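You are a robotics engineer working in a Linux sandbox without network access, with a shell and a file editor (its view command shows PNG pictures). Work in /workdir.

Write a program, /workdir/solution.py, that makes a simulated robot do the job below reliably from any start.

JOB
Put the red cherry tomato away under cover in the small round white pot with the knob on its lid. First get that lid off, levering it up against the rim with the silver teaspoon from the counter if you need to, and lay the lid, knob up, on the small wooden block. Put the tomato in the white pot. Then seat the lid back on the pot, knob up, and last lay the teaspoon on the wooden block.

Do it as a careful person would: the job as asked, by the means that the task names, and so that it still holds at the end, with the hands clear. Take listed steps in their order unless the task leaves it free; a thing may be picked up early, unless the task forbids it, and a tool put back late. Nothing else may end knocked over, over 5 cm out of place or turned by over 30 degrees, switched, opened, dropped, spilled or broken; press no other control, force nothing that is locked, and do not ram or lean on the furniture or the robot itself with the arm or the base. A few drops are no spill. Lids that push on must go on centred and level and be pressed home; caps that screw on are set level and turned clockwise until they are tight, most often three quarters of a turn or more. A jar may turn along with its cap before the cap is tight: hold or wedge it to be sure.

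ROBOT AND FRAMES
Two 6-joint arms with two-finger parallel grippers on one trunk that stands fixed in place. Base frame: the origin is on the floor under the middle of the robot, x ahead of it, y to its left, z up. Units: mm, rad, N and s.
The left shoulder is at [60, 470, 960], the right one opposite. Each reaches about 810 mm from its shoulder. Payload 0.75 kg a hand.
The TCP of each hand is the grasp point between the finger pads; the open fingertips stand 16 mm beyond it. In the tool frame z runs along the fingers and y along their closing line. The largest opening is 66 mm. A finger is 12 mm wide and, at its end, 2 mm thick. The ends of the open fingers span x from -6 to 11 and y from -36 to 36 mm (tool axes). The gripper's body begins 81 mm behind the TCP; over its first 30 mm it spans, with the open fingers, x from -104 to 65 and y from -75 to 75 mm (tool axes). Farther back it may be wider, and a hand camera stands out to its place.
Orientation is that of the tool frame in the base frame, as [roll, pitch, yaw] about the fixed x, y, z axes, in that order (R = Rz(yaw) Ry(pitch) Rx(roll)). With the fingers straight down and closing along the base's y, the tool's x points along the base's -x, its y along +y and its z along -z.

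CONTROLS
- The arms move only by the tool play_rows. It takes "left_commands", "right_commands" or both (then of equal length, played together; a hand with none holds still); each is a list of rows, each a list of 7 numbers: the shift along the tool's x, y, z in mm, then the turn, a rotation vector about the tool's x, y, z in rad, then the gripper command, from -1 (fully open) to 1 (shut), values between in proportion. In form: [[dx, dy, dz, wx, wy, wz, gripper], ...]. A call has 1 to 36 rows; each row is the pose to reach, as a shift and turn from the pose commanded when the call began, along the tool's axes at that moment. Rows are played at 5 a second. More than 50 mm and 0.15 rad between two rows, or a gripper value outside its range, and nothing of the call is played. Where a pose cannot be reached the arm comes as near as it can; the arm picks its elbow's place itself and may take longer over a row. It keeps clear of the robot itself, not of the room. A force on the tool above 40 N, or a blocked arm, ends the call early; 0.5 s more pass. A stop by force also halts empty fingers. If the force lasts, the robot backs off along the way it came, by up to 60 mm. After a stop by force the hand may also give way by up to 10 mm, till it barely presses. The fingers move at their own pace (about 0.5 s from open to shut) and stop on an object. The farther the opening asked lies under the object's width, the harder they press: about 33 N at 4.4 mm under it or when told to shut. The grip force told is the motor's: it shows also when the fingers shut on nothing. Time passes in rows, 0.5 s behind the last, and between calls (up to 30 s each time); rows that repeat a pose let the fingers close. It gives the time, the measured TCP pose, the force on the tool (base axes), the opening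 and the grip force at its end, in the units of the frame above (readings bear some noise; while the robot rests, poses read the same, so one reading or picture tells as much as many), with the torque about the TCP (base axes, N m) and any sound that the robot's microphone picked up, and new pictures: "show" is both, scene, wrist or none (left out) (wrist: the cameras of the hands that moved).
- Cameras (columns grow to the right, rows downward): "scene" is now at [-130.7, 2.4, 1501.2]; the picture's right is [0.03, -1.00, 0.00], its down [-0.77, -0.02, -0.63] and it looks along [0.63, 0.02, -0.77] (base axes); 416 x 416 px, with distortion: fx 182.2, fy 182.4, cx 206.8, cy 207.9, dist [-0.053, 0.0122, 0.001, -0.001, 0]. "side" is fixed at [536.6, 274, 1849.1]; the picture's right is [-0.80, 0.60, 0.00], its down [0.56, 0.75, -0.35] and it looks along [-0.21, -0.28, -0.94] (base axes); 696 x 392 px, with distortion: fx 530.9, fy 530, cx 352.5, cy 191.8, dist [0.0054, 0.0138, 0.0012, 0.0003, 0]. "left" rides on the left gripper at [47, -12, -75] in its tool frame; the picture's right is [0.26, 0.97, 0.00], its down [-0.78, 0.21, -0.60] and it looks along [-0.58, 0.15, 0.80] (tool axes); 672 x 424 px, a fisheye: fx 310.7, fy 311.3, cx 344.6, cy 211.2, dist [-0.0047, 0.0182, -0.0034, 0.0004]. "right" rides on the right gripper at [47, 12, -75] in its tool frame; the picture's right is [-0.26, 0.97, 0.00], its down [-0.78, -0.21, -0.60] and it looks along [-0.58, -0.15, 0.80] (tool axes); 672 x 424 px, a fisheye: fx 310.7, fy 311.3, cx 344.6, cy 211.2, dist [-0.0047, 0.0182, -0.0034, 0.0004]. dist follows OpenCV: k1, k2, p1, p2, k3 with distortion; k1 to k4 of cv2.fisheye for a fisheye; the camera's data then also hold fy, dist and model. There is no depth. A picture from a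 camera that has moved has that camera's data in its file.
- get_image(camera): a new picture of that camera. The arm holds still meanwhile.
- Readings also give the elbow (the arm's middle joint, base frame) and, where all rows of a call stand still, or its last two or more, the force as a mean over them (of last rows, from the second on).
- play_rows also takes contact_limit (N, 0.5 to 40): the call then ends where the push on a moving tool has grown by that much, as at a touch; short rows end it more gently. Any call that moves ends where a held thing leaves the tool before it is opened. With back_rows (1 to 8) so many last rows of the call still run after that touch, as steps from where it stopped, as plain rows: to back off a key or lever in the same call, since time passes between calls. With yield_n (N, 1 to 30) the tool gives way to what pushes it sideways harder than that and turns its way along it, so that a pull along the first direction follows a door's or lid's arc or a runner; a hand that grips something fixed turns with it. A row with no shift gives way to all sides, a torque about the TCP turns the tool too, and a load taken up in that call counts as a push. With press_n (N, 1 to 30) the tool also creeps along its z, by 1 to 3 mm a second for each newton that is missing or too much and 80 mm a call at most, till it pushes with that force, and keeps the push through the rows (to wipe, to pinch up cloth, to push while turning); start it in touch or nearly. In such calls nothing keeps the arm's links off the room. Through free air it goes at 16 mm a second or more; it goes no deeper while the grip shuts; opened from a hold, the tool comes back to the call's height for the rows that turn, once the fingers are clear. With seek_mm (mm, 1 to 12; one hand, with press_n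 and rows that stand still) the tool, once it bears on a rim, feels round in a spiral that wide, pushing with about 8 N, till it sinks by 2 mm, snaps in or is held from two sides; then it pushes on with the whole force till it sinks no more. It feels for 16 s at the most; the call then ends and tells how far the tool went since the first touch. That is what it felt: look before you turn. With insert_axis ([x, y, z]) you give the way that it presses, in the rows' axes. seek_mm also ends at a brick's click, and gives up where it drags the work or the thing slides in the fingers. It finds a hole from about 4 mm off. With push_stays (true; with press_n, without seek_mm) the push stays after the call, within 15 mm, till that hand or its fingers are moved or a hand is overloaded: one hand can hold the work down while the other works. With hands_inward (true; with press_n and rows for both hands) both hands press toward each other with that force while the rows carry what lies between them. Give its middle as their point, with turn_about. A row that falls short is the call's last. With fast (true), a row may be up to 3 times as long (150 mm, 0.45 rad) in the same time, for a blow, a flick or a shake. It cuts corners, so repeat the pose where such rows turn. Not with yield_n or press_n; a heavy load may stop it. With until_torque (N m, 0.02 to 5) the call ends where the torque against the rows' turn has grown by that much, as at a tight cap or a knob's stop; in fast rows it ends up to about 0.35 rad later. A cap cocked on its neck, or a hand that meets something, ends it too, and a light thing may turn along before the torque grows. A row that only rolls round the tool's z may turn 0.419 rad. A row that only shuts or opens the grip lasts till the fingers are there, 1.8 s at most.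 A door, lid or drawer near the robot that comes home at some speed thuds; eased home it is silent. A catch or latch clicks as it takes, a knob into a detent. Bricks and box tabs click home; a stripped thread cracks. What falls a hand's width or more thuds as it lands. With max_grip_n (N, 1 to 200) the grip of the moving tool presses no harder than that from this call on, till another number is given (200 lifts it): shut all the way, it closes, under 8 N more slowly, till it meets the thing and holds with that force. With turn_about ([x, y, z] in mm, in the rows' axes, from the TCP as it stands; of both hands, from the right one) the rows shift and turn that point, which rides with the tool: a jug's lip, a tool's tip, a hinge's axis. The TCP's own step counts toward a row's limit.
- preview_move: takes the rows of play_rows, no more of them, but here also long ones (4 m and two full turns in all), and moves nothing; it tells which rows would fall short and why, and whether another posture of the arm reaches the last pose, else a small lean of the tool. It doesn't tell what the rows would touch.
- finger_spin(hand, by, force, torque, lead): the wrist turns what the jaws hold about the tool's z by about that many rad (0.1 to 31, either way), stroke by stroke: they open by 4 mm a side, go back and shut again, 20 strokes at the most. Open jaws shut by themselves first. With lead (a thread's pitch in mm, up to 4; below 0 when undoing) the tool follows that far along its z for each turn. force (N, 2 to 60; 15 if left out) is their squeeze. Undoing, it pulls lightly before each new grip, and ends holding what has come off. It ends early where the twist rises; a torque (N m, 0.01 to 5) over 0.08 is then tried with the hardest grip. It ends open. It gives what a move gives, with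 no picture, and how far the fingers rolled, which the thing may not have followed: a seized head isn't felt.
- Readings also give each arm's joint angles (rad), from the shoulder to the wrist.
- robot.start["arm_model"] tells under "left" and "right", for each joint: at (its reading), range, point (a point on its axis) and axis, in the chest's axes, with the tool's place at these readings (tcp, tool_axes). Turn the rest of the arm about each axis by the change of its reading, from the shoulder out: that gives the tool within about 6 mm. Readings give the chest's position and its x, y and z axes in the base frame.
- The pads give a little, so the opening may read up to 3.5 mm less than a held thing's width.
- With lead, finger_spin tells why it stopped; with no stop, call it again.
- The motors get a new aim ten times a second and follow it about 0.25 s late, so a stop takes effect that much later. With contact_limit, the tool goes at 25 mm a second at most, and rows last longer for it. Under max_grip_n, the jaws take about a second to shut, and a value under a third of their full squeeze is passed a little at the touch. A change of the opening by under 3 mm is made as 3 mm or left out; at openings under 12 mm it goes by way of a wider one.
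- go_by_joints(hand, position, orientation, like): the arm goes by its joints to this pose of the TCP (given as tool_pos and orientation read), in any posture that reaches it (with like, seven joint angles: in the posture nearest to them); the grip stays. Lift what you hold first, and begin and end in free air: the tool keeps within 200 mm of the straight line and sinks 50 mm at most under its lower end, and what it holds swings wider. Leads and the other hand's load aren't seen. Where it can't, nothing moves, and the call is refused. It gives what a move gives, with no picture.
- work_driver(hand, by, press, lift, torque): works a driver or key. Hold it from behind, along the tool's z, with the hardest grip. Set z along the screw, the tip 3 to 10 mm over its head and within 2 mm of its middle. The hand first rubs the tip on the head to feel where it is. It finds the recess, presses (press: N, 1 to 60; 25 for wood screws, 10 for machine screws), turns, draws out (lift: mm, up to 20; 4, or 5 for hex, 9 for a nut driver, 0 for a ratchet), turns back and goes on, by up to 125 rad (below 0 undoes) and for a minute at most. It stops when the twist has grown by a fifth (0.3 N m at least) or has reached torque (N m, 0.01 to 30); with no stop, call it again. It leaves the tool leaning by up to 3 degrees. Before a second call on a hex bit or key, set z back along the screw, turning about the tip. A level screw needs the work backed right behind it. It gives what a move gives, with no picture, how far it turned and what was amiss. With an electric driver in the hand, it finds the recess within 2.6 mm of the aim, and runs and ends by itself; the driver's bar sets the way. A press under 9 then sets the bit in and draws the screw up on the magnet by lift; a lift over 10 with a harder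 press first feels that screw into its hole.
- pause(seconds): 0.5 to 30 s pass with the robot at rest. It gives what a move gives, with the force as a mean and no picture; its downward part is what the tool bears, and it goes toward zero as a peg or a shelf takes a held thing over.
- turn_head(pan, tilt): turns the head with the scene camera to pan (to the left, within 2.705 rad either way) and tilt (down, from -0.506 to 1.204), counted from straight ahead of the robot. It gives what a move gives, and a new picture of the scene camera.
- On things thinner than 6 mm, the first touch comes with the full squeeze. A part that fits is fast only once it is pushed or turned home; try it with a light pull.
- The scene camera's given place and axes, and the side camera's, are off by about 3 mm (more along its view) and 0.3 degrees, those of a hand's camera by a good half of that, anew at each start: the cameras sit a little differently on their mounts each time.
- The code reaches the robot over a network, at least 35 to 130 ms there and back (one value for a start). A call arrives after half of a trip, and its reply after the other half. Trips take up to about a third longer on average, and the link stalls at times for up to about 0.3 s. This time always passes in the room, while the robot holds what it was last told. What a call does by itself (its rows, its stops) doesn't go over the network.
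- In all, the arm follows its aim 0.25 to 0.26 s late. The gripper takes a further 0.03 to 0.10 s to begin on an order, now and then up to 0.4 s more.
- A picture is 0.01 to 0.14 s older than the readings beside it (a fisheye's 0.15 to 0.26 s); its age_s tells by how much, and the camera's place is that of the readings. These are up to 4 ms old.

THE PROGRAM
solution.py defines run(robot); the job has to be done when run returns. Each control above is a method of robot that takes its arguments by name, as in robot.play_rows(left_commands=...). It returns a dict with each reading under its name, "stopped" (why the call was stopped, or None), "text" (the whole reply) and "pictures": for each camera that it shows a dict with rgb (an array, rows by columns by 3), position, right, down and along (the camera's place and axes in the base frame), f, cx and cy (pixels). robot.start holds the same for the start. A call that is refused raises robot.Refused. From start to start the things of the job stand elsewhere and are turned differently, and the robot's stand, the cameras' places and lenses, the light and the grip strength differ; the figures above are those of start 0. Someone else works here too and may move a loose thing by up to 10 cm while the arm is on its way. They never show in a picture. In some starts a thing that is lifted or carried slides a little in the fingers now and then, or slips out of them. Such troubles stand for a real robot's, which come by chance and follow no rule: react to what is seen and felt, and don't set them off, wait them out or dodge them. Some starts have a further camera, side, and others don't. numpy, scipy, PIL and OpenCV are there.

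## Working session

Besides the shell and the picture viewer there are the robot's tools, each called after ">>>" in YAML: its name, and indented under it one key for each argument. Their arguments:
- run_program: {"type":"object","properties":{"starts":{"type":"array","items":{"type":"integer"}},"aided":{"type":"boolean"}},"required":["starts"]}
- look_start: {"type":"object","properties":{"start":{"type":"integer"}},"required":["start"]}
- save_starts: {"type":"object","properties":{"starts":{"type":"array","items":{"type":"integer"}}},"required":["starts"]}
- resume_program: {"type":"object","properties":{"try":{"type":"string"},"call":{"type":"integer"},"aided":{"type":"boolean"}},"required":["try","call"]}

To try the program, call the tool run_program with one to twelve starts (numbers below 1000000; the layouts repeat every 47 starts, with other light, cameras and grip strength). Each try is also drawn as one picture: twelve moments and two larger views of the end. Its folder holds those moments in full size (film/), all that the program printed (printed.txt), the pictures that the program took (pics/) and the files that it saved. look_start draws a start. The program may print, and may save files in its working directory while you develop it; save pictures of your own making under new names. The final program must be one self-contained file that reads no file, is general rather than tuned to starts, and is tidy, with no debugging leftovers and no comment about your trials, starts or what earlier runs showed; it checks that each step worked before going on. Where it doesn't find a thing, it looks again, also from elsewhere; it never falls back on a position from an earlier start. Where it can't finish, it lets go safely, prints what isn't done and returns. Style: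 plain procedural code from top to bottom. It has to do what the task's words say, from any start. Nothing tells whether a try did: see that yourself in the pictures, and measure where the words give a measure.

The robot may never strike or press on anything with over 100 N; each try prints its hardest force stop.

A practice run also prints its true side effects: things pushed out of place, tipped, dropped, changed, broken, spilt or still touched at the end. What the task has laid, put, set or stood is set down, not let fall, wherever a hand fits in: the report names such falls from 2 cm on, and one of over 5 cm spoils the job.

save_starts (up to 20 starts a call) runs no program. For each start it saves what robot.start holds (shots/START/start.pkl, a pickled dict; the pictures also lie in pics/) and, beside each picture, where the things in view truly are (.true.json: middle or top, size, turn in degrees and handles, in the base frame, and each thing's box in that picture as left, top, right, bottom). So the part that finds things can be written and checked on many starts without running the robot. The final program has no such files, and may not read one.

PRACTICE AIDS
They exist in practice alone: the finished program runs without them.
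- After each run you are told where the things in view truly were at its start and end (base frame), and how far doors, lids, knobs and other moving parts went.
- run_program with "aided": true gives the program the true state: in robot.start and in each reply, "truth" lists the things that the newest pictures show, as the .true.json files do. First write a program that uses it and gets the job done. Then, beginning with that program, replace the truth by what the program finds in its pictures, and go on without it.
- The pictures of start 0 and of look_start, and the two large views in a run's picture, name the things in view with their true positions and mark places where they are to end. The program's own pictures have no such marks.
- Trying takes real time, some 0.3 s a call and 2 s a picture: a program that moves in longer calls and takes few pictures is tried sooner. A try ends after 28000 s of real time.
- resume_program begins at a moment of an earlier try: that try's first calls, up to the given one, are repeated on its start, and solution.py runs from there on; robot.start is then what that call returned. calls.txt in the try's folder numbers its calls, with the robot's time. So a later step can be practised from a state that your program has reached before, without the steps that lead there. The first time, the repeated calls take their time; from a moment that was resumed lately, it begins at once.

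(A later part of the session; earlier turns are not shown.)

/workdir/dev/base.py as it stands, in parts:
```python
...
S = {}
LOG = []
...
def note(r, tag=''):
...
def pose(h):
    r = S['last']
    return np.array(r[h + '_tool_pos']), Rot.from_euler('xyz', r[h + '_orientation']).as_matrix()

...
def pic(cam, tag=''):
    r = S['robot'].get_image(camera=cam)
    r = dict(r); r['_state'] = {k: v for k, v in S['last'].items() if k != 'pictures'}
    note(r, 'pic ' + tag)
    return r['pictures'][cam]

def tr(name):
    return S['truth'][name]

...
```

View /workdir/runs/002_start0/film.png

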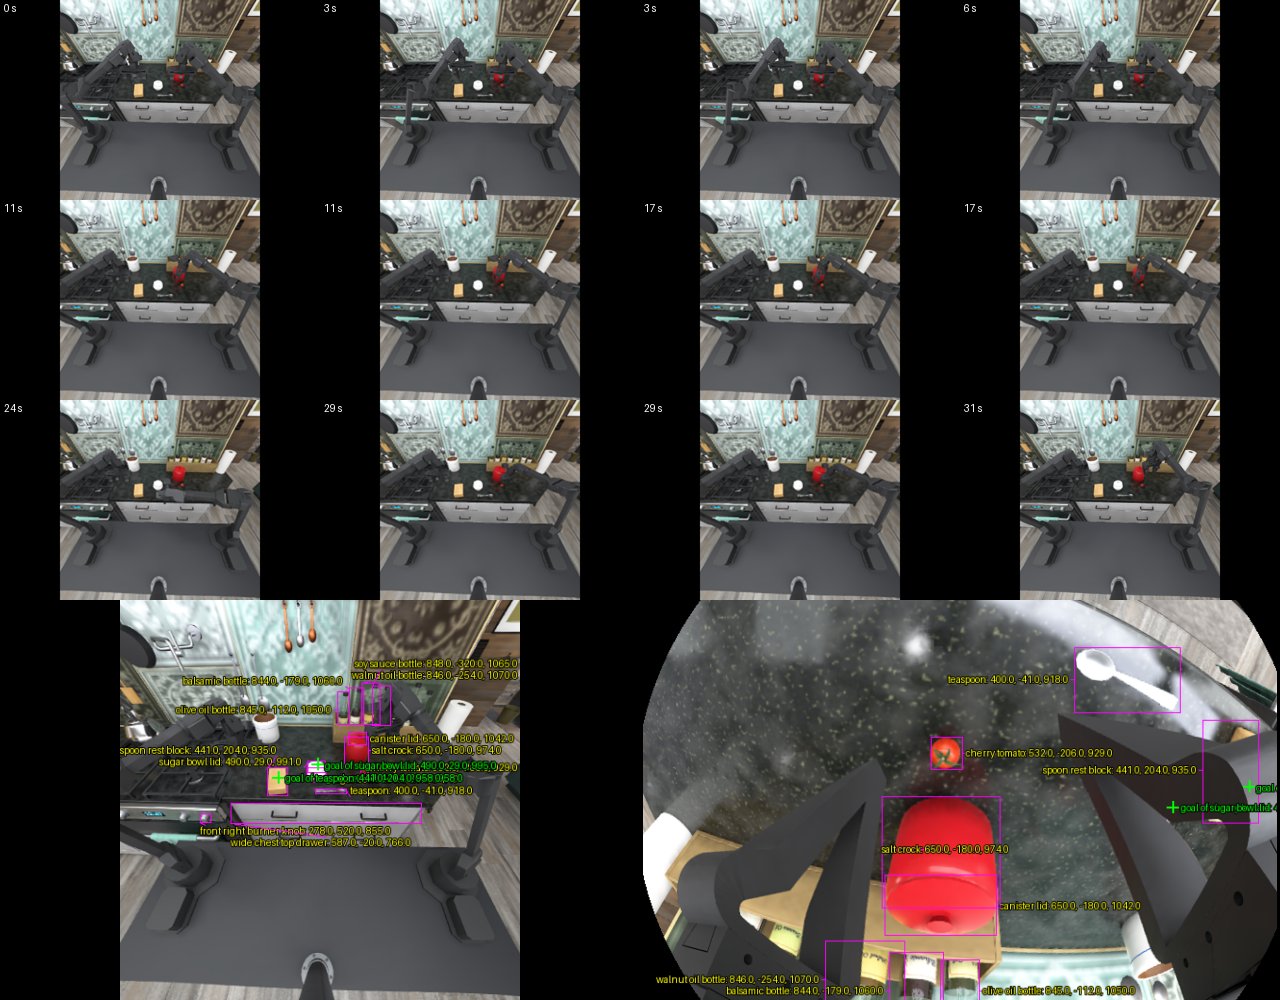

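```bash
cd /workdir && cat > dev/mont.py <<'E'
import sys
from PIL import Image, ImageDraw
def mont(files,out,nc=3,scale=1.0):
    ims=[Image.open(f).convert('RGB') if isinstance(f,str) else Image.fromarray(f) for f in files]
    w=max(i.size[0] for i in ims);h=max(i.size[1] for i in ims)
    nr=(len(ims)+nc-1)//nc
    M=Image.new('RGB',(w*nc,h*nr))
    for i,im in enumerate(ims):
        if isinstance(files[i],str): ImageDraw.Draw(im).text((60,2),'/'.join(files[i].split('/')[-3:]),fill=(255,255,0))
        M.paste(im,((i%nc)*w,(i//nc)*h))
    if scale!=1: M=M.resize((int(M.size[0]*scale),int(M.size[1]*scale)),Image.LANCZOS)
    M.save(out)
if __name__=='__main__':
    mont(sys.argv[4:],sys.argv[1],int(sys.argv[2]),float(sys.argv[3]))
E
python3 dev/mont.py pics/a.png 3 0.9 runs/002_start0/pics/0{17,19,21,25,27,30,33,36}_right.png
cat > dev/kin.py <<'E'
import numpy as np, pickle
from scipy.spatial.transform import Rotation as Rot
from scipy.optimize import least_squares
AM=pickle.load(open('/workdir/shots/0/start.pkl','rb'))['arm_model']
J=[0,1,3,4,5,6]
def fk(h,q,am=None):
    m=(am or AM)[h]
    p=np.array(m['tcp']);R=np.array(m['tool_axes']).T
    for k in range(5,-1,-1):
        j=J[k]
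        a=np.array(m['axis'][j]);a/=np.linalg.norm(a)
        Q=Rot.from_rotvec(a*(q[k]-m['at'][j])).as_matrix()
        c=np.array(m['point'][j])
        p=c+Q@(p-c);R=Q@R
    return p+[0,0,960],R
def down(yaw=0.0, pitch=0.0):
    return Rot.from_euler('z', yaw).as_matrix() @ Rot.from_euler('y', -pitch).as_matrix() @ np.diag([-1., 1, -1])
def ik(h,p,R,q0=None):
    m=AM[h]
    lo,hi=np.array([m['range'][j] for j in J]).T
    q0=np.array([m['at'][j] for j in J]) if q0 is None else q0
    def f(q):
        a,B=fk(h,q);return np.r_[a-p,200*Rot.from_matrix(R.T@B).as_rotvec()]
    s=least_squares(f,q0,bounds=(lo,hi))
    return s.x,np.linalg.norm(s.fun)
if __name__=='__main__':
    L=pickle.load(open('/workdir/runs/002_start0/log.pkl','rb'))
    for t,r in L:
        if 'clock' in r:
            for h in ['right']:
                p,R=fk(h,np.array(r[h+'_joint angles'])[J])
                print(t,(p-r[h+'_tool_pos']).round(1),Rot.from_matrix(R.T@Rot.from_euler('xyz',r[h+'_orientation']).as_matrix()).as_rotvec().round(3),r[h+'_joint angles'])
    for z in [930,1005,1060,1120]:
        for rad in [400,450,500,550,600,650,700]:
            ok=[pt for pt in range(0,91,5) if ik('left',np.array([60+rad*.707,470-rad*.707,z]),down(-np.pi/4,np.radians(pt)))[1]<.5]
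            print(z,rad,ok[:1],ok[-1:])
E
python3 dev/kin.py
```

```text
start [ 0.1  0.1 -0.4] [ 0.     0.001 -0.   ] [1.047, 0.358, 0.0, 0.707, 0.0, 2.091, 1.045]
move [-0.2  0.1 -0.1] [ 0.001 -0.001  0.001] [1.047, 0.358, 0.0, 0.705, 0.002, 2.093, 1.045]
move [-0.2  0.1 -0.2] [ 0.001 -0.001  0.001] [1.047, 0.358, 0.0, 0.705, 0.002, 2.093, 1.045]
move [-0.3  0.1 -0.3] [ 0.001 -0.001  0.001] [1.047, 0.358, 0.0, 0.705, 0.002, 2.093, 1.045]
move [-0.2  0.2  0.2] [0.001 0.    0.001] [1.047, 0.358, 0.0, 0.703, 0.002, 2.093, 1.045]
move [-0.2  0.2  0.3] [0.001 0.    0.001] [1.047, 0.358, 0.0, 0.703, 0.002, 2.093, 1.045]
move [-0.3  0.1  0.2] [-0.    -0.     0.001] [1.047, 0.358, 0.0, 0.703, 0.002, 2.094, 1.045]
move [-0.3  0.1  0.1] [-0.    -0.     0.001] [1.047, 0.358, 0.0, 0.703, 0.002, 2.094, 1.045]
move [0.2 0.5 0.1] [0.001 0.001 0.001] [0.724, 0.333, 0.0, 1.045, 0.084, 1.466, -0.269]
move [ 0.7 -0.3  0.3] [-0.     0.    -0.002] [0.771, 0.283, 0.0, 1.606, 0.199, 0.705, -0.344]
move [ 0.2 -0.1  0. ] [ 0.    -0.001 -0.001] [0.778, 0.293, 0.0, 1.737, 0.733, 0.264, -0.866]
move [0.1 0.2 0.6] [-0.     0.002  0.001] [0.728, 0.328, 0.0, 1.089, 0.087, 1.436, -0.269]
move [-0.1 -0.  -0.6] [-0.001 -0.002 -0.   ] [0.866, 0.84, 0.0, 0.253, 0.007, 1.997, 0.031]
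move [0.3 0.2 0.1] [-0.001  0.002  0.001] [0.899, 0.792, 0.0, 0.661, 0.0, 1.71, -0.661]
move [-0.1  0.  -0.1] [-0.     0.001  0.001] [1.203, 0.391, 0.0, 1.461, -0.632, 1.117, 1.426]
move [-0.6  0.4 -0.3] [-0.001 -0.002  0.001] [0.997, 0.621, 0.0, 0.627, -0.005, 1.885, 0.997]
move [-0.2 -0.4  0. ] [ 0.001 -0.    -0.001] [0.567, 0.312, 0.0, 1.325, -0.012, 1.241, 0.073]
move [-0.3 -0.1 -0.7] [ 0.001 -0.002 -0.001] [0.511, 0.335, 0.0, 1.395, 0.002, 1.075, 0.009]
move [-0.2  0.1 -0.3] [-0.001 -0.002  0.001] [0.611, 0.435, 0.0, 0.737, -0.002, 1.976, 0.108]
930 400 [0] [90]
930 450 [0] [90]
930 500 [0] [90]
930 550 [0] [90]
930 600 [10] [90]
930 650 [20] [90]
930 700 [35] [90]
1005 400 [0] [90]
1005 450 [0] [90]
1005 500 [0] [90]
1005 550 [0] [90]
1005 600 [15] [90]
1005 650 [30] [90]
1005 700 [40] [90]
1060 400 [0] [90]
1060 450 [0] [90]
1060 500 [0] [90]
1060 550 [10] [90]
1060 600 [20] [90]
1060 650 [35] [90]
1060 700 [50] [90]
1120 400 [0] [90]
1120 450 [0] [90]
1120 500 [5] [90]
1120 550 [20] [90]
1120 600 [30] [90]
1120 650 [45] [90]
1120 700 [55] [90]
```

View /workdir/pics/a.png

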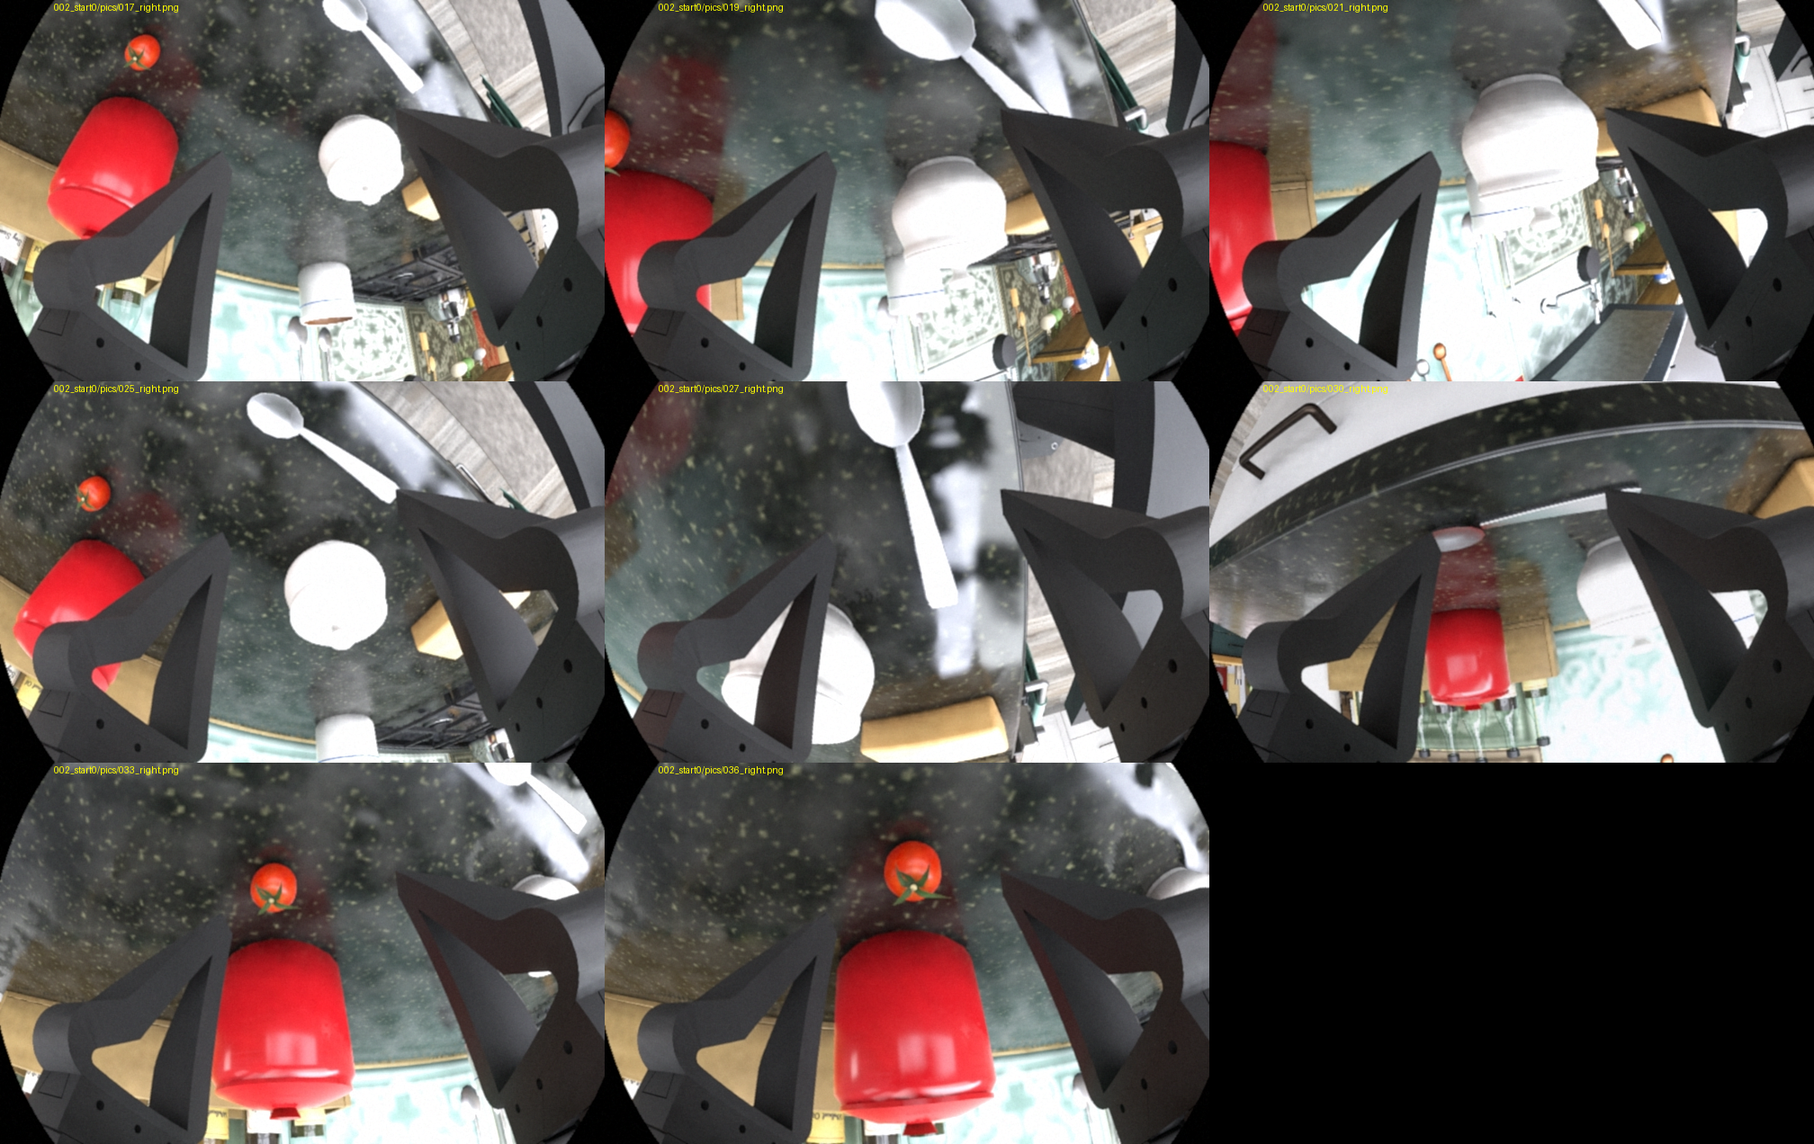

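```bash
cd /workdir && cat >> dev/base.py <<'E'

SH = {'left': np.array([60., 470.]), 'right': np.array([60., -470.])}
def azim(h, p):
    d = np.array(p[:2]) - SH[h]
    return np.arctan2(d[1], d[0])

def gbj(h, p, R):
    r = S['robot'].go_by_joints(hand=h, position=[float(x) for x in p], orientation=[float(x) for x in Rot.from_matrix(R).as_euler('xyz')])
    S['last'] = {**S['last'], **r}; note(r, 'gbj'); S.setdefault('cmd', {})[h] = (np.array(p, float), R); err(h, 'gbj')

def err(h, tag):
    p, R = pose(h); c, C = S['cmd'][h]; r = S['last']
    LOG[-1][1]['_cmd'] = (h, c, C)
    print(f"{tag:8s} t={r['clock']:.1f} cmd={c.round(1)} e={(p-c).round(1)} er={(Rot.from_matrix(C.T@R).as_rotvec()*1000).round()} q={r[h+'_joint angles']} F={r[h+'_ft_force']} w={r[h+'_gripper_width']} g={r[h+'_grip_force']} {r['stopped'] or ''}", [l for l in r['text'].split('\n') if 'sound' in l or 'reach' in l or 'heard' in l] or '')

def pause(h, s=0.5):
    r = S['robot'].pause(seconds=s)
    S['last'] = {**S['last'], **r}; note(r, 'pause'); err(h, 'pause')

def cmove(h, p=None, R=None, g=None, step=30., turn=0.12, hold=0, tag='cmove', **kw):
    p0, R0 = S['cmd'][h]
    if g is not None: S['g'][h] = g
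    if R is None: R = R0
    if p is None: p = p0
    d = R0.T @ (np.array(p, float) - p0)
    w = Rot.from_matrix(R0.T @ R).as_rotvec()
    n = int(max(1, np.ceil(np.linalg.norm(d) / step), np.ceil(np.linalg.norm(w) / turn)))
    n = min(n, 36 - hold)
    rws = [[float(x) for x in [*(d * k / n), *(w * k / n), S['g'][h]]] for k in list(range(1, n + 1)) + [n] * hold]
    r = S['robot'].play_rows(**{h + '_commands': rws}, **kw)
    S['last'] = {**S['last'], **r}; note(r, tag)
    S['cmd'][h] = (np.array(p, float), R)
    err(h, tag)
    return r

def settle(h, p, R, n=3):
    for i in range(n):
        a, A = pose(h); c, C = S['cmd'][h]
        if np.linalg.norm(p - a) < 1: break
        cmove(h, c + (p - a), R @ A.T @ C, hold=3, tag='settle')
E
cat > dev/e2.py <<'E'
def tell():
    for n in ['sugar bowl lid','sugar bowl']:
        t=tr(n); print('     ',n,t['centre'],t['tilt'],t['yaw'],t.get('handles'))
def main(robot):
    h='left'
    c=np.array(tr('sugar bowl lid')['handles'][0])
    gbj('right',[300,-400,1150],down(0.3))
    R=down(azim(h,c),np.radians(35))
    z=R[:,2]
    gbj(h,c-z*100,R)
    for i in range(4): pause(h)
    pic(h)
    for d in [[0,0,-2]]*5+[[0,0,2]]*7+[[1.4,1.4,0]]*4+[[-1.4,-1.4,0]]*5+[[1.4,-1.4,0]]*4+[[-1.4,1.4,0]]*5:
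        cmove(h,S['cmd'][h][0]+d,hold=2)
    cmove(h,c-z*45,R)
    for i in range(3): pause(h)
    settle(h,c-z*45,R)
    pic(h)
    cmove(h,S['cmd'][h][0]+z*39,hold=3,step=10)
    settle(h,c-z*6,R)
    pic(h); pic('side'); tell()
    cmove(h,g=1,hold=5,max_grip_n=25)
    pic(h); tell()
    for i in range(6):
        cmove(h,S['cmd'][h][0]+[0,0,7],hold=2)
        pic(h); tell()
    pic('scene'); pic('side')
E
cat dev/base.py dev/e2.py > solution.py
```

```text
(no output)
```

>>> run_program:
  starts: [0]
  aided: true

```text
start 0: the program ran to its end; ended at 70 s after 65 calls; force stops 0; side effects: sugar bowl lid is still touched; picture: runs/003_start0/film.png
truly, at the start (base frame, mm): sugar bowl lid middle [490.0, 29.0, 991.0], turned -90.0 degrees; spoon rest block middle [441.0, 204.0, 935.0], turned 8.0 degrees; cherry tomato middle [532.0, -206.0, 929.0], turned 57.0 degrees; sugar bowl middle [490.0, 29.0, 947.0], turned -90.0 degrees; teaspoon middle [400.0, -41.0, 918.0], turned -90.0 degrees; canister lid middle [650.0, -180.0, 1042.0], turned -90.0 degrees; salt crock middle [650.0, -180.0, 974.0], turned -90.0 degrees
truly, at the end (base frame, mm): sugar bowl lid middle [493.0, 30.0, 1033.0], turned -91.0 degrees; spoon rest block middle [441.0, 204.0, 935.0], turned 8.0 degrees; cherry tomato middle [532.0, -206.0, 929.0], turned 57.0 degrees; sugar bowl middle [491.0, 30.0, 947.0], turned -90.0 degrees; teaspoon middle [400.0, -41.0, 918.0], turned -90.0 degrees; canister lid middle [650.0, -180.0, 1042.0], turned -90.0 degrees; salt crock middle [650.0, -180.0, 974.0], turned -90.0 degrees; wide chest top drawer middle [587.0, -20.0, 766.0], slid to 0.0 (shut 0.0, open 418.0); olive oil bottle middle [845.0, -112.0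, 1050.0], turned -101.0 degrees; balsamic bottle middle [844.0, -179.0, 1060.0], turned -103.0 degrees
truly, parts that move: wide chest top drawer slides from 0 (shut) to 418 (open) mm: 0 at the start, 0 to 0 on the way, 0 at the end
488.    28.6 1019.7] e=[ -1.1   3.4 -10.3] er=[-4. 26. -2.] q=[0.798, 0.508, 0.0, 1.127, 0.0, 0.899, 0.0] F=[-13.3, 14.3, -2.5] w=66.0 g=0.1  
settle   t=57.1 cmd=[ 488.7   28.1 1020.2] e=[-1.1  3.  -9.8] er=[-3. 26. -3.] q=[0.798, 0.511, 0.0, 1.121, 0.0, 0.899, 0.0] F=[-16.3, 16.6, -6.2] w=66.0 g=0.1  
      sugar bowl lid [490.0, 29.0, 991.0] 0 -90.0 [[490.0, 29.0, 1005.0]]
      sugar bowl [490.0, 29.0, 947.0] 0 -90.0 None
cmove    t=60.8 cmd=[ 488.7   28.1 1020.2] e=[-1.9  0.1 -9. ] er=[ 2. 17.  3.] q=[0.801, 0.513, 0.0, 1.121, 0.005, 0.89, -0.007] F=[-0.6, 0.3, 3.7] w=18.4 g=22.8  
      sugar bowl lid [493.0, 31.0, 992.0] 2 -90.0 [[493.0, 31.0, 1006.0]]
      sugar bowl [491.0, 30.0, 948.0] 0 -90.0 None
cmove    t=62.3 cmd=[ 488.7   28.1 1027.2] e=[ -2.5   0.6 -14.3] er=[ 3. 24.  5.] q=[0.801, 0.513, 0.0, 1.11, 0.005, 0.906, -0.007] F=[-15.4, 16.6, -8.1] w=18.4 g=22.3  
      sugar bowl lid [492.0, 31.0, 994.0] 2 -90.0 [[493.0, 31.0, 1008.0]]
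      sugar bowl [491.0, 30.0, 947.0] 0 -90.0 None
cmove    t=63.7 cmd=[ 488.7   28.1 1034.2] e=[ -2.1   0.3 -13.8] er=[ 3. 22.  5.] q=[0.801, 0.513, 0.0, 1.086, 0.005, 0.929, -0.009] F=[-16.8, 16.6, -8.9] w=18.4 g=22.2  
      sugar bowl lid [493.0, 31.0, 1001.0] 2 -90.0 [[493.0, 31.0, 1015.0]]
      sugar bowl [491.0, 30.0, 947.0] 0 -90.0 None
cmove    t=65.0 cmd=[ 488.7   28.1 1041.2] e=[ -1.9   0.5 -13.8] er=[ 3. 25.  5.] q=[0.801, 0.513, 0.0, 1.061, 0.005, 0.955, -0.009] F=[-16.0, 16.2, -9.4] w=18.4 g=22.7  
      sugar bowl lid [493.0, 31.0, 1008.0] 2 -90.0 [[493.0, 31.0, 1022.0]]
      sugar bowl [491.0, 30.0, 947.0] 0 -90.0 None
cmove    t=66.4 cmd=[ 488.7   28.1 1048.2] e=[ -2.    0.1 -13. ] er=[ 3. 23.  5.] q=[0.801, 0.513, 0.0, 1.035, 0.005, 0.979, -0.009] F=[-17.6, 17.3, -8.8] w=18.4 g=22.4  
      sugar bowl lid [493.0, 30.0, 1016.0] 2 -91.0 [[493.0, 31.0, 1030.0]]
      sugar bowl [491.0, 30.0, 947.0] 0 -90.0 None
cmove    t=67.9 cmd=[ 488.7   28.1 1055.2] e=[ -1.6   0.1 -12.3] er=[ 3. 21.  5.] q=[0.801, 0.515, 0.0, 1.009, 0.005, 1.002, -0.009] F=[-18.6, 18.6, -10.5] w=18.4 g=22.8  
      sugar bowl lid [493.0, 30.0, 1024.0] 2 -91.0 [[493.0, 30.0, 1038.0]]
      sugar bowl [491.0, 30.0, 947.0] 0 -90.0 None
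cmove    t=69.3 cmd=[ 488.7   28.1 1062.2] e=[ -1.4  -0.2 -10.6] er=[ 3. 19.  5.] q=[0.801, 0.517, 0.0, 0.979, 0.005, 1.03, -0.009] F=[-19.8, 19.4, -10.3] w=18.4 g=21.9  
      sugar bowl lid [493.0, 30.0, 1032.0] 2 -91.0 [[493.0, 30.0, 1046.0]]
      sugar bowl [491.0, 30.0, 947.0] 0 -90.0 None
```

```bash
cd /workdir; d=$(ls -d runs/* | tail -1); echo $d; head -52 $d/printed.txt; ls $d/pics | grep png | tr '\n' ' '
```

```text
runs/003_start0
gbj      t=1.8 cmd=[ 300. -400. 1150.] e=[ 3.7  2.5 -5.1] er=[ 2. 23. -1.] q=[0.291, -0.295, 0.0, 1.595, -0.002, 1.866, -0.01] F=[10.5, 3.9, 10.8] w=66.0 g=0.0  
gbj      t=3.7 cmd=[ 450.    70.1 1086.9] e=[-1.1 -0.7 -1.7] er=[ 1. 11. -0.] q=[0.799, 0.304, 0.0, 1.196, 0.0, 1.044, 0.002] F=[1.5, -2.8, 8.2] w=66.0 g=0.0  
pause    t=4.8 cmd=[ 450.    70.1 1086.9] e=[-0.9 -0.7 -2.2] er=[ 1. 11. -0.] q=[0.799, 0.304, 0.0, 1.197, 0.002, 1.042, 0.0] F=[0.7, -1.5, 7.4] w=66.0 g=0.0  
pause    t=5.9 cmd=[ 450.    70.1 1086.9] e=[-0.7 -0.6 -2.9] er=[ 1. 12. -0.] q=[0.799, 0.304, 0.0, 1.197, 0.002, 1.042, 0.0] F=[0.0, -1.9, 7.0] w=66.0 g=0.1  
pause    t=7.1 cmd=[ 450.    70.1 1086.9] e=[-0.4 -0.8 -3.3] er=[ 1. 11. -0.] q=[0.799, 0.304, 0.0, 1.199, 0.002, 1.038, 0.0] F=[3.2, -3.6, 8.7] w=66.0 g=0.0  
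pause    t=8.2 cmd=[ 450.    70.1 1086.9] e=[-0.3 -0.9 -3.6] er=[ 1. 11. -0.] q=[0.799, 0.304, 0.0, 1.201, 0.002, 1.038, 0.0] F=[1.5, -3.2, 6.9] w=66.0 g=0.1  
cmove    t=9.6 cmd=[ 450.    70.1 1084.9] e=[-0.6 -0.6 -4.9] er=[ 1. 12.  1.] q=[0.799, 0.305, 0.0, 1.211, 0.002, 1.03, -0.002] F=[3.6, -5.6, 8.4] w=66.0 g=0.1  
cmove    t=10.8 cmd=[ 450.    70.1 1082.9] e=[ 0.  -0.8 -4.3] er=[ 0. 11.  1.] q=[0.799, 0.305, 0.0, 1.215, 0.002, 1.023, -0.002] F=[3.5, -4.2, 8.2] w=66.0 g=0.1  
cmove    t=12.0 cmd=[ 450.    70.1 1080.9] e=[-0.3 -0.5 -5.6] er=[ 1. 14.  1.] q=[0.798, 0.305, 0.0, 1.223, 0.002, 1.018, -0.002] F=[4.7, -5.9, 7.7] w=66.0 g=0.0  
cmove    t=13.2 cmd=[ 450.    70.1 1078.9] e=[ 0.  -0.5 -5.7] er=[ 1. 14.  1.] q=[0.798, 0.305, 0.0, 1.23, 0.002, 1.011, -0.002] F=[5.3, -5.1, 8.4] w=66.0 g=0.1  
cmove    t=14.4 cmd=[ 450.    70.1 1076.9] e=[-0.2 -0.6 -6.7] er=[ 0. 17. -0.] q=[0.798, 0.305, 0.0, 1.241, 0.002, 1.002, -0.002] F=[5.7, -6.9, 7.5] w=66.0 g=0.0  
cmove    t=15.6 cmd=[ 450.    70.1 1078.9] e=[-0.2 -0.5 -9. ] er=[ 0. 17. -0.] q=[0.798, 0.305, 0.0, 1.241, 0.002, 1.002, -0.002] F=[-3.0, 4.2, -1.2] w=66.0 g=0.1  
cmove    t=16.9 cmd=[ 450.    70.1 1080.9] e=[ -0.8   0.1 -11.4] er=[ 0. 21.  1.] q=[0.798, 0.305, 0.0, 1.241, 0.002, 1.007, -0.002] F=[-7.8, 9.1, -7.6] w=66.0 g=0.0  
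cmove    t=18.1 cmd=[ 450.    70.1 1082.9] e=[ -1.1   0.4 -12.5] er=[ 0. 23.  1.] q=[0.798, 0.305, 0.0, 1.236, 0.002, 1.014, -0.002] F=[-12.7, 13.5, -9.3] w=66.0 g=0.1  
cmove    t=19.3 cmd=[ 450.    70.1 1084.9] e=[ -1.    0.3 -11.7] er=[ 0. 23.  1.] q=[0.798, 0.307, 0.0, 1.227, 0.002, 1.021, -0.002] F=[-12.5, 12.9, -9.9] w=66.0 g=0.1  
cmove    t=20.5 cmd=[ 450.    70.1 1086.9] e=[ -1.2   0.5 -12.2] er=[ 1. 24.  1.] q=[0.798, 0.307, 0.0, 1.22, 0.002, 1.03, -0.002] F=[-13.0, 12.2, -8.5] w=66.0 g=0.2  
cmove    t=21.7 cmd=[ 450.    70.1 1088.9] e=[ -1.    0.5 -11.8] er=[ 1. 23.  1.] q=[0.798, 0.307, 0.0, 1.213, 0.002, 1.035, -0.002] F=[-13.4, 13.5, -9.6] w=66.0 g=0.0  
cmove    t=22.9 cmd=[ 450.    70.1 1090.9] e=[ -0.9   0.2 -10.4] er=[ 1. 21.  1.] q=[0.798, 0.307, 0.0, 1.203, 0.002, 1.044, -0.002] F=[-13.3, 14.3, -10.7] w=66.0 g=0.0  
cmove    t=24.1 cmd=[ 451.4   71.5 1090.9] e=[ -1.5  -0.5 -10.5] er=[ 1. 21.  1.] q=[0.796, 0.307, 0.0, 1.201, 0.002, 1.044, -0.005] F=[-6.6, 4.3, -1.8] w=66.0 g=0.0  
cmove    t=25.4 cmd=[ 452.8   72.9 1090.9] e=[ -1.3  -0.6 -10. ] er=[ 1. 21.  1.] q=[0.792, 0.307, 0.0, 1.201, 0.003, 1.044, -0.009] F=[-6.0, 5.4, -3.5] w=66.0 g=0.1  
cmove    t=26.6 cmd=[ 454.2   74.3 1090.9] e=[ -1.   -0.3 -10. ] er=[ 1. 19.  1.] q=[0.787, 0.307, 0.0, 1.201, 0.007, 1.044, -0.014] F=[-8.3, 6.7, -4.1] w=66.0 g=0.1  
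cmove    t=27.8 cmd=[ 455.6   75.7 1090.9] e=[-1.4 -0.8 -9.9] er=[ 0. 19. -0.] q=[0.784, 0.307, 0.0, 1.199, 0.009, 1.044, -0.017] F=[-8.7, 7.2, -5.5] w=66.0 g=0.0  
cmove    t=29.1 cmd=[ 454.2   74.3 1090.9] e=[ 0.1  0.6 -9.7] er=[ 0. 19. -0.] q=[0.784, 0.307, 0.0, 1.199, 0.009, 1.044, -0.017] F=[-9.1, 8.7, -5.6] w=66.0 g=0.0  
cmove    t=30.3 cmd=[ 452.8   72.9 1090.9] e=[ 0.8  0.9 -9.7] er=[ 0. 19. -0.] q=[0.785, 0.309, 0.0, 1.199, 0.009, 1.044, -0.016] F=[-4.3, 6.1, -3.5] w=66.0 g=0.1  
cmove    t=31.6 cmd=[ 451.4   71.5 1090.9] e=[ 0.8  1.  -9.5] er=[ 1. 19.  1.] q=[0.791, 0.309, 0.0, 1.197, 0.007, 1.044, -0.01] F=[-4.2, 5.9, -3.1] w=66.0 g=0.1  
cmove    t=32.9 cmd=[ 450.    70.1 1090.9] e=[ 0.4  0.5 -9.6] er=[ 1. 19.  1.] q=[0.796, 0.309, 0.0, 1.197, 0.003, 1.045, -0.005] F=[-5.2, 5.7, -3.6] w=66.0 g=0.0  
cmove    t=34.1 cmd=[ 448.6   68.7 1090.9] e=[ 0.4  0.3 -9.6] er=[ 2. 19.  1.] q=[0.799, 0.309, 0.0, 1.197, 0.0, 1.045, 0.0] F=[-4.5, 6.5, -2.9] w=66.0 g=0.1  
cmove    t=35.3 cmd=[ 450.    67.3 1090.9] e=[-1.2  1.2 -9.2] er=[ 2. 17.  1.] q=[0.801, 0.309, 0.0, 1.196, 0.0, 1.045, 0.002] F=[-13.9, 15.8, -9.2] w=66.0 g=0.0  
cmove    t=36.5 cmd=[ 451.4   65.9 1090.9] e=[-1.1  1.4 -8.6] er=[ 2. 17.  1.] q=[0.801, 0.316, 0.0, 1.183, 0.0, 1.049, 0.002] F=[-15.7, 15.5, -9.8] w=66.0 g=0.1  
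cmove    t=37.7 cmd=[ 452.8   64.5 1090.9] e=[-1.1  1.1 -8.2] er=[ 2. 17.  1.] q=[0.801, 0.325, 0.0, 1.171, 0.0, 1.054, 0.002] F=[-13.0, 13.6, -8.3] w=66.0 g=0.0  
cmove    t=38.9 cmd=[ 454.2   63.1 1090.9] e=[-1.2  1.2 -8.3] er=[ 2. 17.  1.] q=[0.801, 0.332, 0.0, 1.161, 0.0, 1.056, 0.002] F=[-15.6, 16.9, -10.6] w=66.0 g=0.0  
cmove    t=40.1 cmd=[ 452.8   64.5 1090.9] e=[ 0.2 -0.3 -8.3] er=[ 0. 17.  1.] q=[0.801, 0.332, 0.0, 1.161, 0.0, 1.056, 0.002] F=[-0.7, 1.9, 2.1] w=66.0 g=0.0  
cmove    t=41.3 cmd=[ 451.4   65.9 1090.9] e=[  0.9  -0.8 -11.3] er=[ 0. 23.  1.] q=[0.801, 0.332, 0.0, 1.168, 0.0, 1.056, 0.002] F=[8.8, -8.4, 8.7] w=66.0 g=0.1  
cmove    t=42.5 cmd=[ 450.    67.3 1090.9] e=[  1.8  -1.7 -14.4] er=[ 0. 30.  1.] q=[0.801, 0.332, 0.0, 1.176, 0.0, 1.054, 0.002] F=[10.9, -11.1, 8.7] w=66.0 g=0.1  
cmove    t=43.7 cmd=[ 448.6   68.7 1090.9] e=[  2.3  -2.2 -19.1] er=[-0. 38.  0.] q=[0.801, 0.332, 0.0, 1.189, 0.0, 1.051, 0.002] F=[13.3, -14.5, 8.5] w=66.0 g=0.0  
cmove    t=45.0 cmd=[ 447.2   70.1 1090.9] e=[  3.   -3.2 -22.4] er=[ 0. 43.  1.] q=[0.801, 0.332, 0.0, 1.197, 0.0, 1.045, 0.002] F=[15.4, -16.7, 8.1] w=66.0 g=0.1  
cmove    t=46.0 cmd=[ 472.    47.5 1041.9] e=[-3.8  3.4 -8.8] er=[ 1. 26.  1.] q=[0.799, 0.414, 0.0, 1.194, 0.0, 0.949, -0.002] F=[-15.8, 15.3, -5.4] w=66.0 g=0.1  
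pause    t=47.1 cmd=[ 472.    47.5 1041.9] e=[-2.9  2.5 -9.4] er=[ 1. 25.  1.] q=[0.798, 0.417, 0.0, 1.192, 0.0, 0.948, -0.002] F=[-12.1, 10.1, -3.1] w=66.0 g=0.1  
pause    t=48.2 cmd=[ 472.    47.5 1041.9] e=[-2.7  2.4 -9.2] er=[ 0. 23.  1.] q=[0.798, 0.417, 0.0, 1.19, 0.0, 0.948, -0.002] F=[-10.8, 11.1, -2.8] w=66.0 g=0.1  
pause    t=49.3 cmd=[ 472.    47.5 1041.9] e=[-2.6  2.3 -9.1] er=[ 0. 23.  1.] q=[0.798, 0.417, 0.0, 1.19, 0.0, 0.948, -0.002] F=[-9.6, 9.5, -0.8] w=66.0 g=0.1  
settle   t=50.7 cmd=[ 474.6   45.2 1050.9] e=[ -2.6   2.5 -10.2] er=[ 4. 27.  1.] q=[0.796, 0.417, 0.0, 1.169, 0.005, 0.948, -0.005] F=[-15.7, 15.1, -6.8] w=66.0 g=0.0  
settle   t=52.1 cmd=[ 474.5   44.9 1052.1] e=[-0.4  2.9 -9.8] er=[-4. 24. -2.] q=[0.798, 0.419, 0.0, 1.166, -0.009, 0.942, 0.007] F=[-6.0, 7.5, -1.6] w=66.0 g=0.1  
settle   t=53.5 cmd=[ 472.4   44.6 1051.6] e=[ 0.6  2.  -9.4] er=[-5. 20. -4.] q=[0.798, 0.419, 0.0, 1.166, 0.0, 0.942, 0.002] F=[-3.6, 4.2, -0.6] w=66.0 g=0.0  
cmove    t=55.7 cmd=[ 488.    28.6 1019.7] e=[ -1.1   3.4 -10.3] er=[-4. 26. -2.] q=[0.798, 0.508, 0.0, 1.127, 0.0, 0.899, 0.0] F=[-13.3, 14.3, -2.5] w=66.0 g=0.1  
settle   t=57.1 cmd=[ 488.7   28.1 1020.2] e=[-1.1  3.  -9.8] er=[-3. 26. -3.] q=[0.798, 0.511, 0.0, 1.121, 0.0, 0.899, 0.0] F=[-16.3, 16.6, -6.2] w=66.0 g=0.1  
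      sugar bowl lid [490.0, 29.0, 991.0] 0 -90.0 [[490.0, 29.0, 1005.0]]
      sugar bowl [490.0, 29.0, 947.0] 0 -90.0 None
cmove    t=60.8 cmd=[ 488.7   28.1 1020.2] e=[-1.9  0.1 -9. ] er=[ 2. 17.  3.] q=[0.801, 0.513, 0.0, 1.121, 0.005, 0.89, -0.007] F=[-0.6, 0.3, 3.7] w=18.4 g=22.8  
      sugar bowl lid [493.0, 31.0, 992.0] 2 -90.0 [[493.0, 31.0, 1006.0]]
      sugar bowl [491.0, 30.0, 948.0] 0 -90.0 None
cmove    t=62.3 cmd=[ 488.7   28.1 1027.2] e=[ -2.5   0.6 -14.3] er=[ 3. 24.  5.] q=[0.801, 0.513, 0.0, 1.11, 0.005, 0.906, -0.007] F=[-15.4, 16.6, -8.1] w=18.4 g=22.3  
      sugar bowl lid [492.0, 31.0, 994.0] 2 -90.0 [[493.0, 31.0, 1008.0]]
000_left.png 000_right.png 000_scene.png 000_side.png 008_left.png 054_left.png 057_left.png 058_side.png 061_left.png 063_left.png 065_left.png 067_left.png 070_left.png 072_left.png 074_left.png 075_scene.png 076_side.png 
```

```bash
cd /workdir && python3 dev/mont.py pics/a.png 3 0.9 runs/003_start0/pics/0{08,54,57,61,74}_left.png runs/003_start0/pics/076_side.png; cat > dev/an1.py <<'E'
import sys; sys.path.insert(0,'/workdir/dev')
from kin import *
L=pickle.load(open('/workdir/runs/003_start0/log.pkl','rb'))
np.set_printoptions(suppress=True,linewidth=200)
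prev=None
for t,r in L:
    if '_cmd' in r and r['_cmd'][0]=='left':
        h,c,C=r['_cmd']
        q=np.array(r[h+'_joint angles'])[J]
        qc,_=ik(h,c,C,q)
        qm,_=ik(h,np.array(r[h+'_tool_pos']),Rot.from_euler('xyz',r[h+'_orientation']).as_matrix(),q)
        print(t[:4],((qc-q)*1000).round(),((q-(prev if prev is not None else q))*1000).round(),r['left_torque'])
        prev=q
E
python3 dev/an1.py
```

```text
gbj [ -1.  -7.   7.  -0. -12.  -3.] [0. 0. 0. 0. 0. 0.] [0.31, 0.22, 0.03]
paus [ -1.  -7.   6.  -2. -10.  -1.] [ 0.  0.  1.  2. -2. -2.] [0.36, 0.22, 0.05]
paus [ -1.  -7.   6.  -2. -10.  -1.] [0. 0. 0. 0. 0. 0.] [0.33, 0.2, 0.04]
paus [-1. -7.  4. -2. -6. -1.] [ 0.  0.  2.  0. -4.  0.] [0.27, 0.32, 0.02]
paus [-1. -7.  2. -2. -6. -1.] [0. 0. 2. 0. 0. 0.] [0.28, 0.24, 0.01]
cmov [-1. -8. -1. -2. -5.  1.] [ 0.  1. 10.  0. -8. -2.] [0.35, 0.3, 0.03]
cmov [-1. -9.  2. -2. -5.  1.] [ 0.  0.  4.  0. -7.  0.] [0.33, 0.26, 0.0]
cmov [-0. -9.  2. -2. -7.  1.] [-1.  0.  8.  0. -5.  0.] [0.34, 0.28, 0.0]
cmov [-0. -9.  2. -2. -7.  1.] [ 0.  0.  7.  0. -7.  0.] [0.31, 0.3, 0.03]
cmov [ -0. -10.  -2.  -2.  -5.   1.] [ 0.  0. 11.  0. -9.  0.] [0.37, 0.32, 0.0]
cmov [-0. -9. -9. -2.  2.  1.] [0. 0. 0. 0. 0. 0.] [-0.17, -0.14, 0.06]
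cmov [ -0.  -9. -16.  -2.   4.   1.] [0. 0. 0. 0. 5. 0.] [-0.29, -0.27, -0.03]
cmov [ -0.  -9. -19.  -2.   4.   1.] [ 0.  0. -5.  0.  7.  0.] [-0.26, -0.28, -0.01]
cmov [ -0. -10. -17.  -2.   4.   1.] [ 0.  2. -9.  0.  7.  0.] [-0.27, -0.24, 0.02]
cmov [ -0. -10. -17.  -2.   2.   1.] [ 0.  0. -7.  0.  9.  0.] [-0.22, -0.24, -0.02]
cmov [ -0.  -9. -18.  -2.   4.   1.] [ 0.  0. -7.  0.  5.  0.] [-0.29, -0.26, 0.0]
cmov [ -0.  -8. -16.  -2.   1.   1.] [  0.   0. -10.   0.   9.   0.] [-0.28, -0.23, -0.01]
cmov [ -2.  -8. -13.   1.   1.  -1.] [-2.  0. -2.  0.  0. -3.] [0.12, -0.04, 0.05]
cmov [ -3.  -9. -13.   3.   1.  -2.] [-4.  0.  0.  1.  0. -4.] [0.04, -0.09, 0.04]
cmov [ -2.  -9. -13.   2.   1.  -2.] [-5.  0.  0.  4.  0. -5.] [-0.05, -0.16, 0.01]
cmov [ -4.  -9. -11.   3.   2.  -4.] [-3.  0. -2.  2.  0. -3.] [-0.04, -0.21, 0.05]
cmov [  1.  -9. -11.  -0.   1.   1.] [0. 0. 0. 0. 0. 0.] [-0.15, -0.17, 0.02]
cmov [  4. -11. -11.  -3.   1.   5.] [1. 2. 0. 0. 0. 1.] [-0.17, -0.08, -0.04]
cmov [  3. -10.  -9.  -4.   1.   4.] [ 6.  0. -2. -2.  0.  6.] [-0.19, -0.07, -0.01]
cmov [  2. -10. -10.  -3.   0.   4.] [ 5.  0.  0. -4.  1.  5.] [-0.21, -0.05, -0.03]
cmov [  3. -10. -10.  -3.   1.   4.] [ 3.  0.  0. -3.  0.  5.] [-0.18, -0.12, -0.01]
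cmov [  1.  -3. -20.  -3.   4.   2.] [ 2.  0. -1.  0.  0.  2.] [-0.22, -0.17, -0.04]
cmov [  1.  -2. -19.  -3.   4.   2.] [  0.   7. -13.   0.   4.   0.] [-0.33, -0.22, -0.05]
cmov [  1.  -3. -19.  -3.   3.   2.] [  0.   9. -12.   0.   5.   0.] [-0.21, -0.13, -0.01]
cmov [  1.  -2. -21.  -3.   5.   2.] [  0.   7. -10.   0.   2.   0.] [-0.29, -0.2, -0.01]
cmov [  1. -10.  -9.  -3.   1.   2.] [0. 0. 0. 0. 0. 0.] [0.06, 0.09, -0.05]
cmov [  1. -18.  -4.  -3.  -3.   2.] [0. 0. 7. 0. 0. 0.] [0.3, 0.33, -0.02]
cmov [  1. -26.  -0.  -3.  -5.   2.] [ 0.  0.  8.  0. -2.  0.] [0.31, 0.35, -0.03]
cmov [  1. -33.  -2.  -3.  -5.   2.] [ 0.  0. 13.  0. -3.  0.] [0.24, 0.31, -0.03]
cmov [  2. -41.   2.  -3.  -3.   2.] [ 0.  0.  8.  0. -6.  0.] [0.29, 0.29, -0.04]
cmov [ -1.   2. -23.  -0.  -4.   1.] [ -2.  82.  -3.   0. -96.  -4.] [0.42, 0.2, 0.04]
paus [ -0.  -1. -21.  -0.  -3.   1.] [-1.  3. -2.  0. -1.  0.] [0.38, 0.26, 0.03]
paus [ -0.  -1. -19.  -0.  -3.   1.] [ 0.  0. -2.  0.  0.  0.] [0.3, 0.23, 0.01]
paus [ -0.  -1. -19.  -0.  -3.   1.] [0. 0. 0. 0. 0. 0.] [0.29, 0.18, 0.03]
sett [  2.  -2. -18.  -5.  -5.   5.] [ -2.   0. -21.   5.   0.  -3.] [0.09, 0.0, 0.03]
sett [  1.  -6. -14.   3.  -2.  -2.] [  2.   2.  -3. -14.  -6.  12.] [0.21, 0.1, -0.01]
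sett [ 2. -9. -9.  4. -1. -5.] [ 0.  0.  0.  9.  0. -5.] [0.05, -0.07, 0.02]
cmov [  2.  -5. -15.   4.  -7.  -3.] [  0.  89. -39.   0. -43.  -2.] [0.34, 0.21, 0.04]
sett [  2.  -6. -12.   3.  -8.  -4.] [ 0.  3. -6.  0.  0.  0.] [-0.01, -0.12, 0.03]
cmov [ -1.  -8. -12.  -2.   1.   3.] [ 3.  2.  0.  5. -9. -7.] [0.34, 0.36, 0.09]
cmov [ -1.  -9. -23.  -2.   8.   3.] [  0.   0. -11.   0.  16.   0.] [-0.29, -0.24, -0.01]
cmov [ -1.  -9. -22.  -2.   8.   5.] [  0.   0. -24.   0.  23.  -2.] [-0.3, -0.22, -0.01]
cmov [ -1.  -9. -21.  -2.   6.   6.] [  0.   0. -25.   0.  26.   0.] [-0.34, -0.24, -0.01]
cmov [ -1.  -8. -20.  -2.   6.   6.] [  0.   0. -26.   0.  24.   0.] [-0.37, -0.19, -0.05]
cmov [ -1.  -8. -21.  -2.   7.   6.] [  0.   2. -26.   0.  23.   0.] [-0.34, -0.26, -0.03]
cmov [ -1.  -7. -19.  -2.   5.   6.] [  0.   2. -30.   0.  28.   0.] [-0.36, -0.2, -0.05]
```

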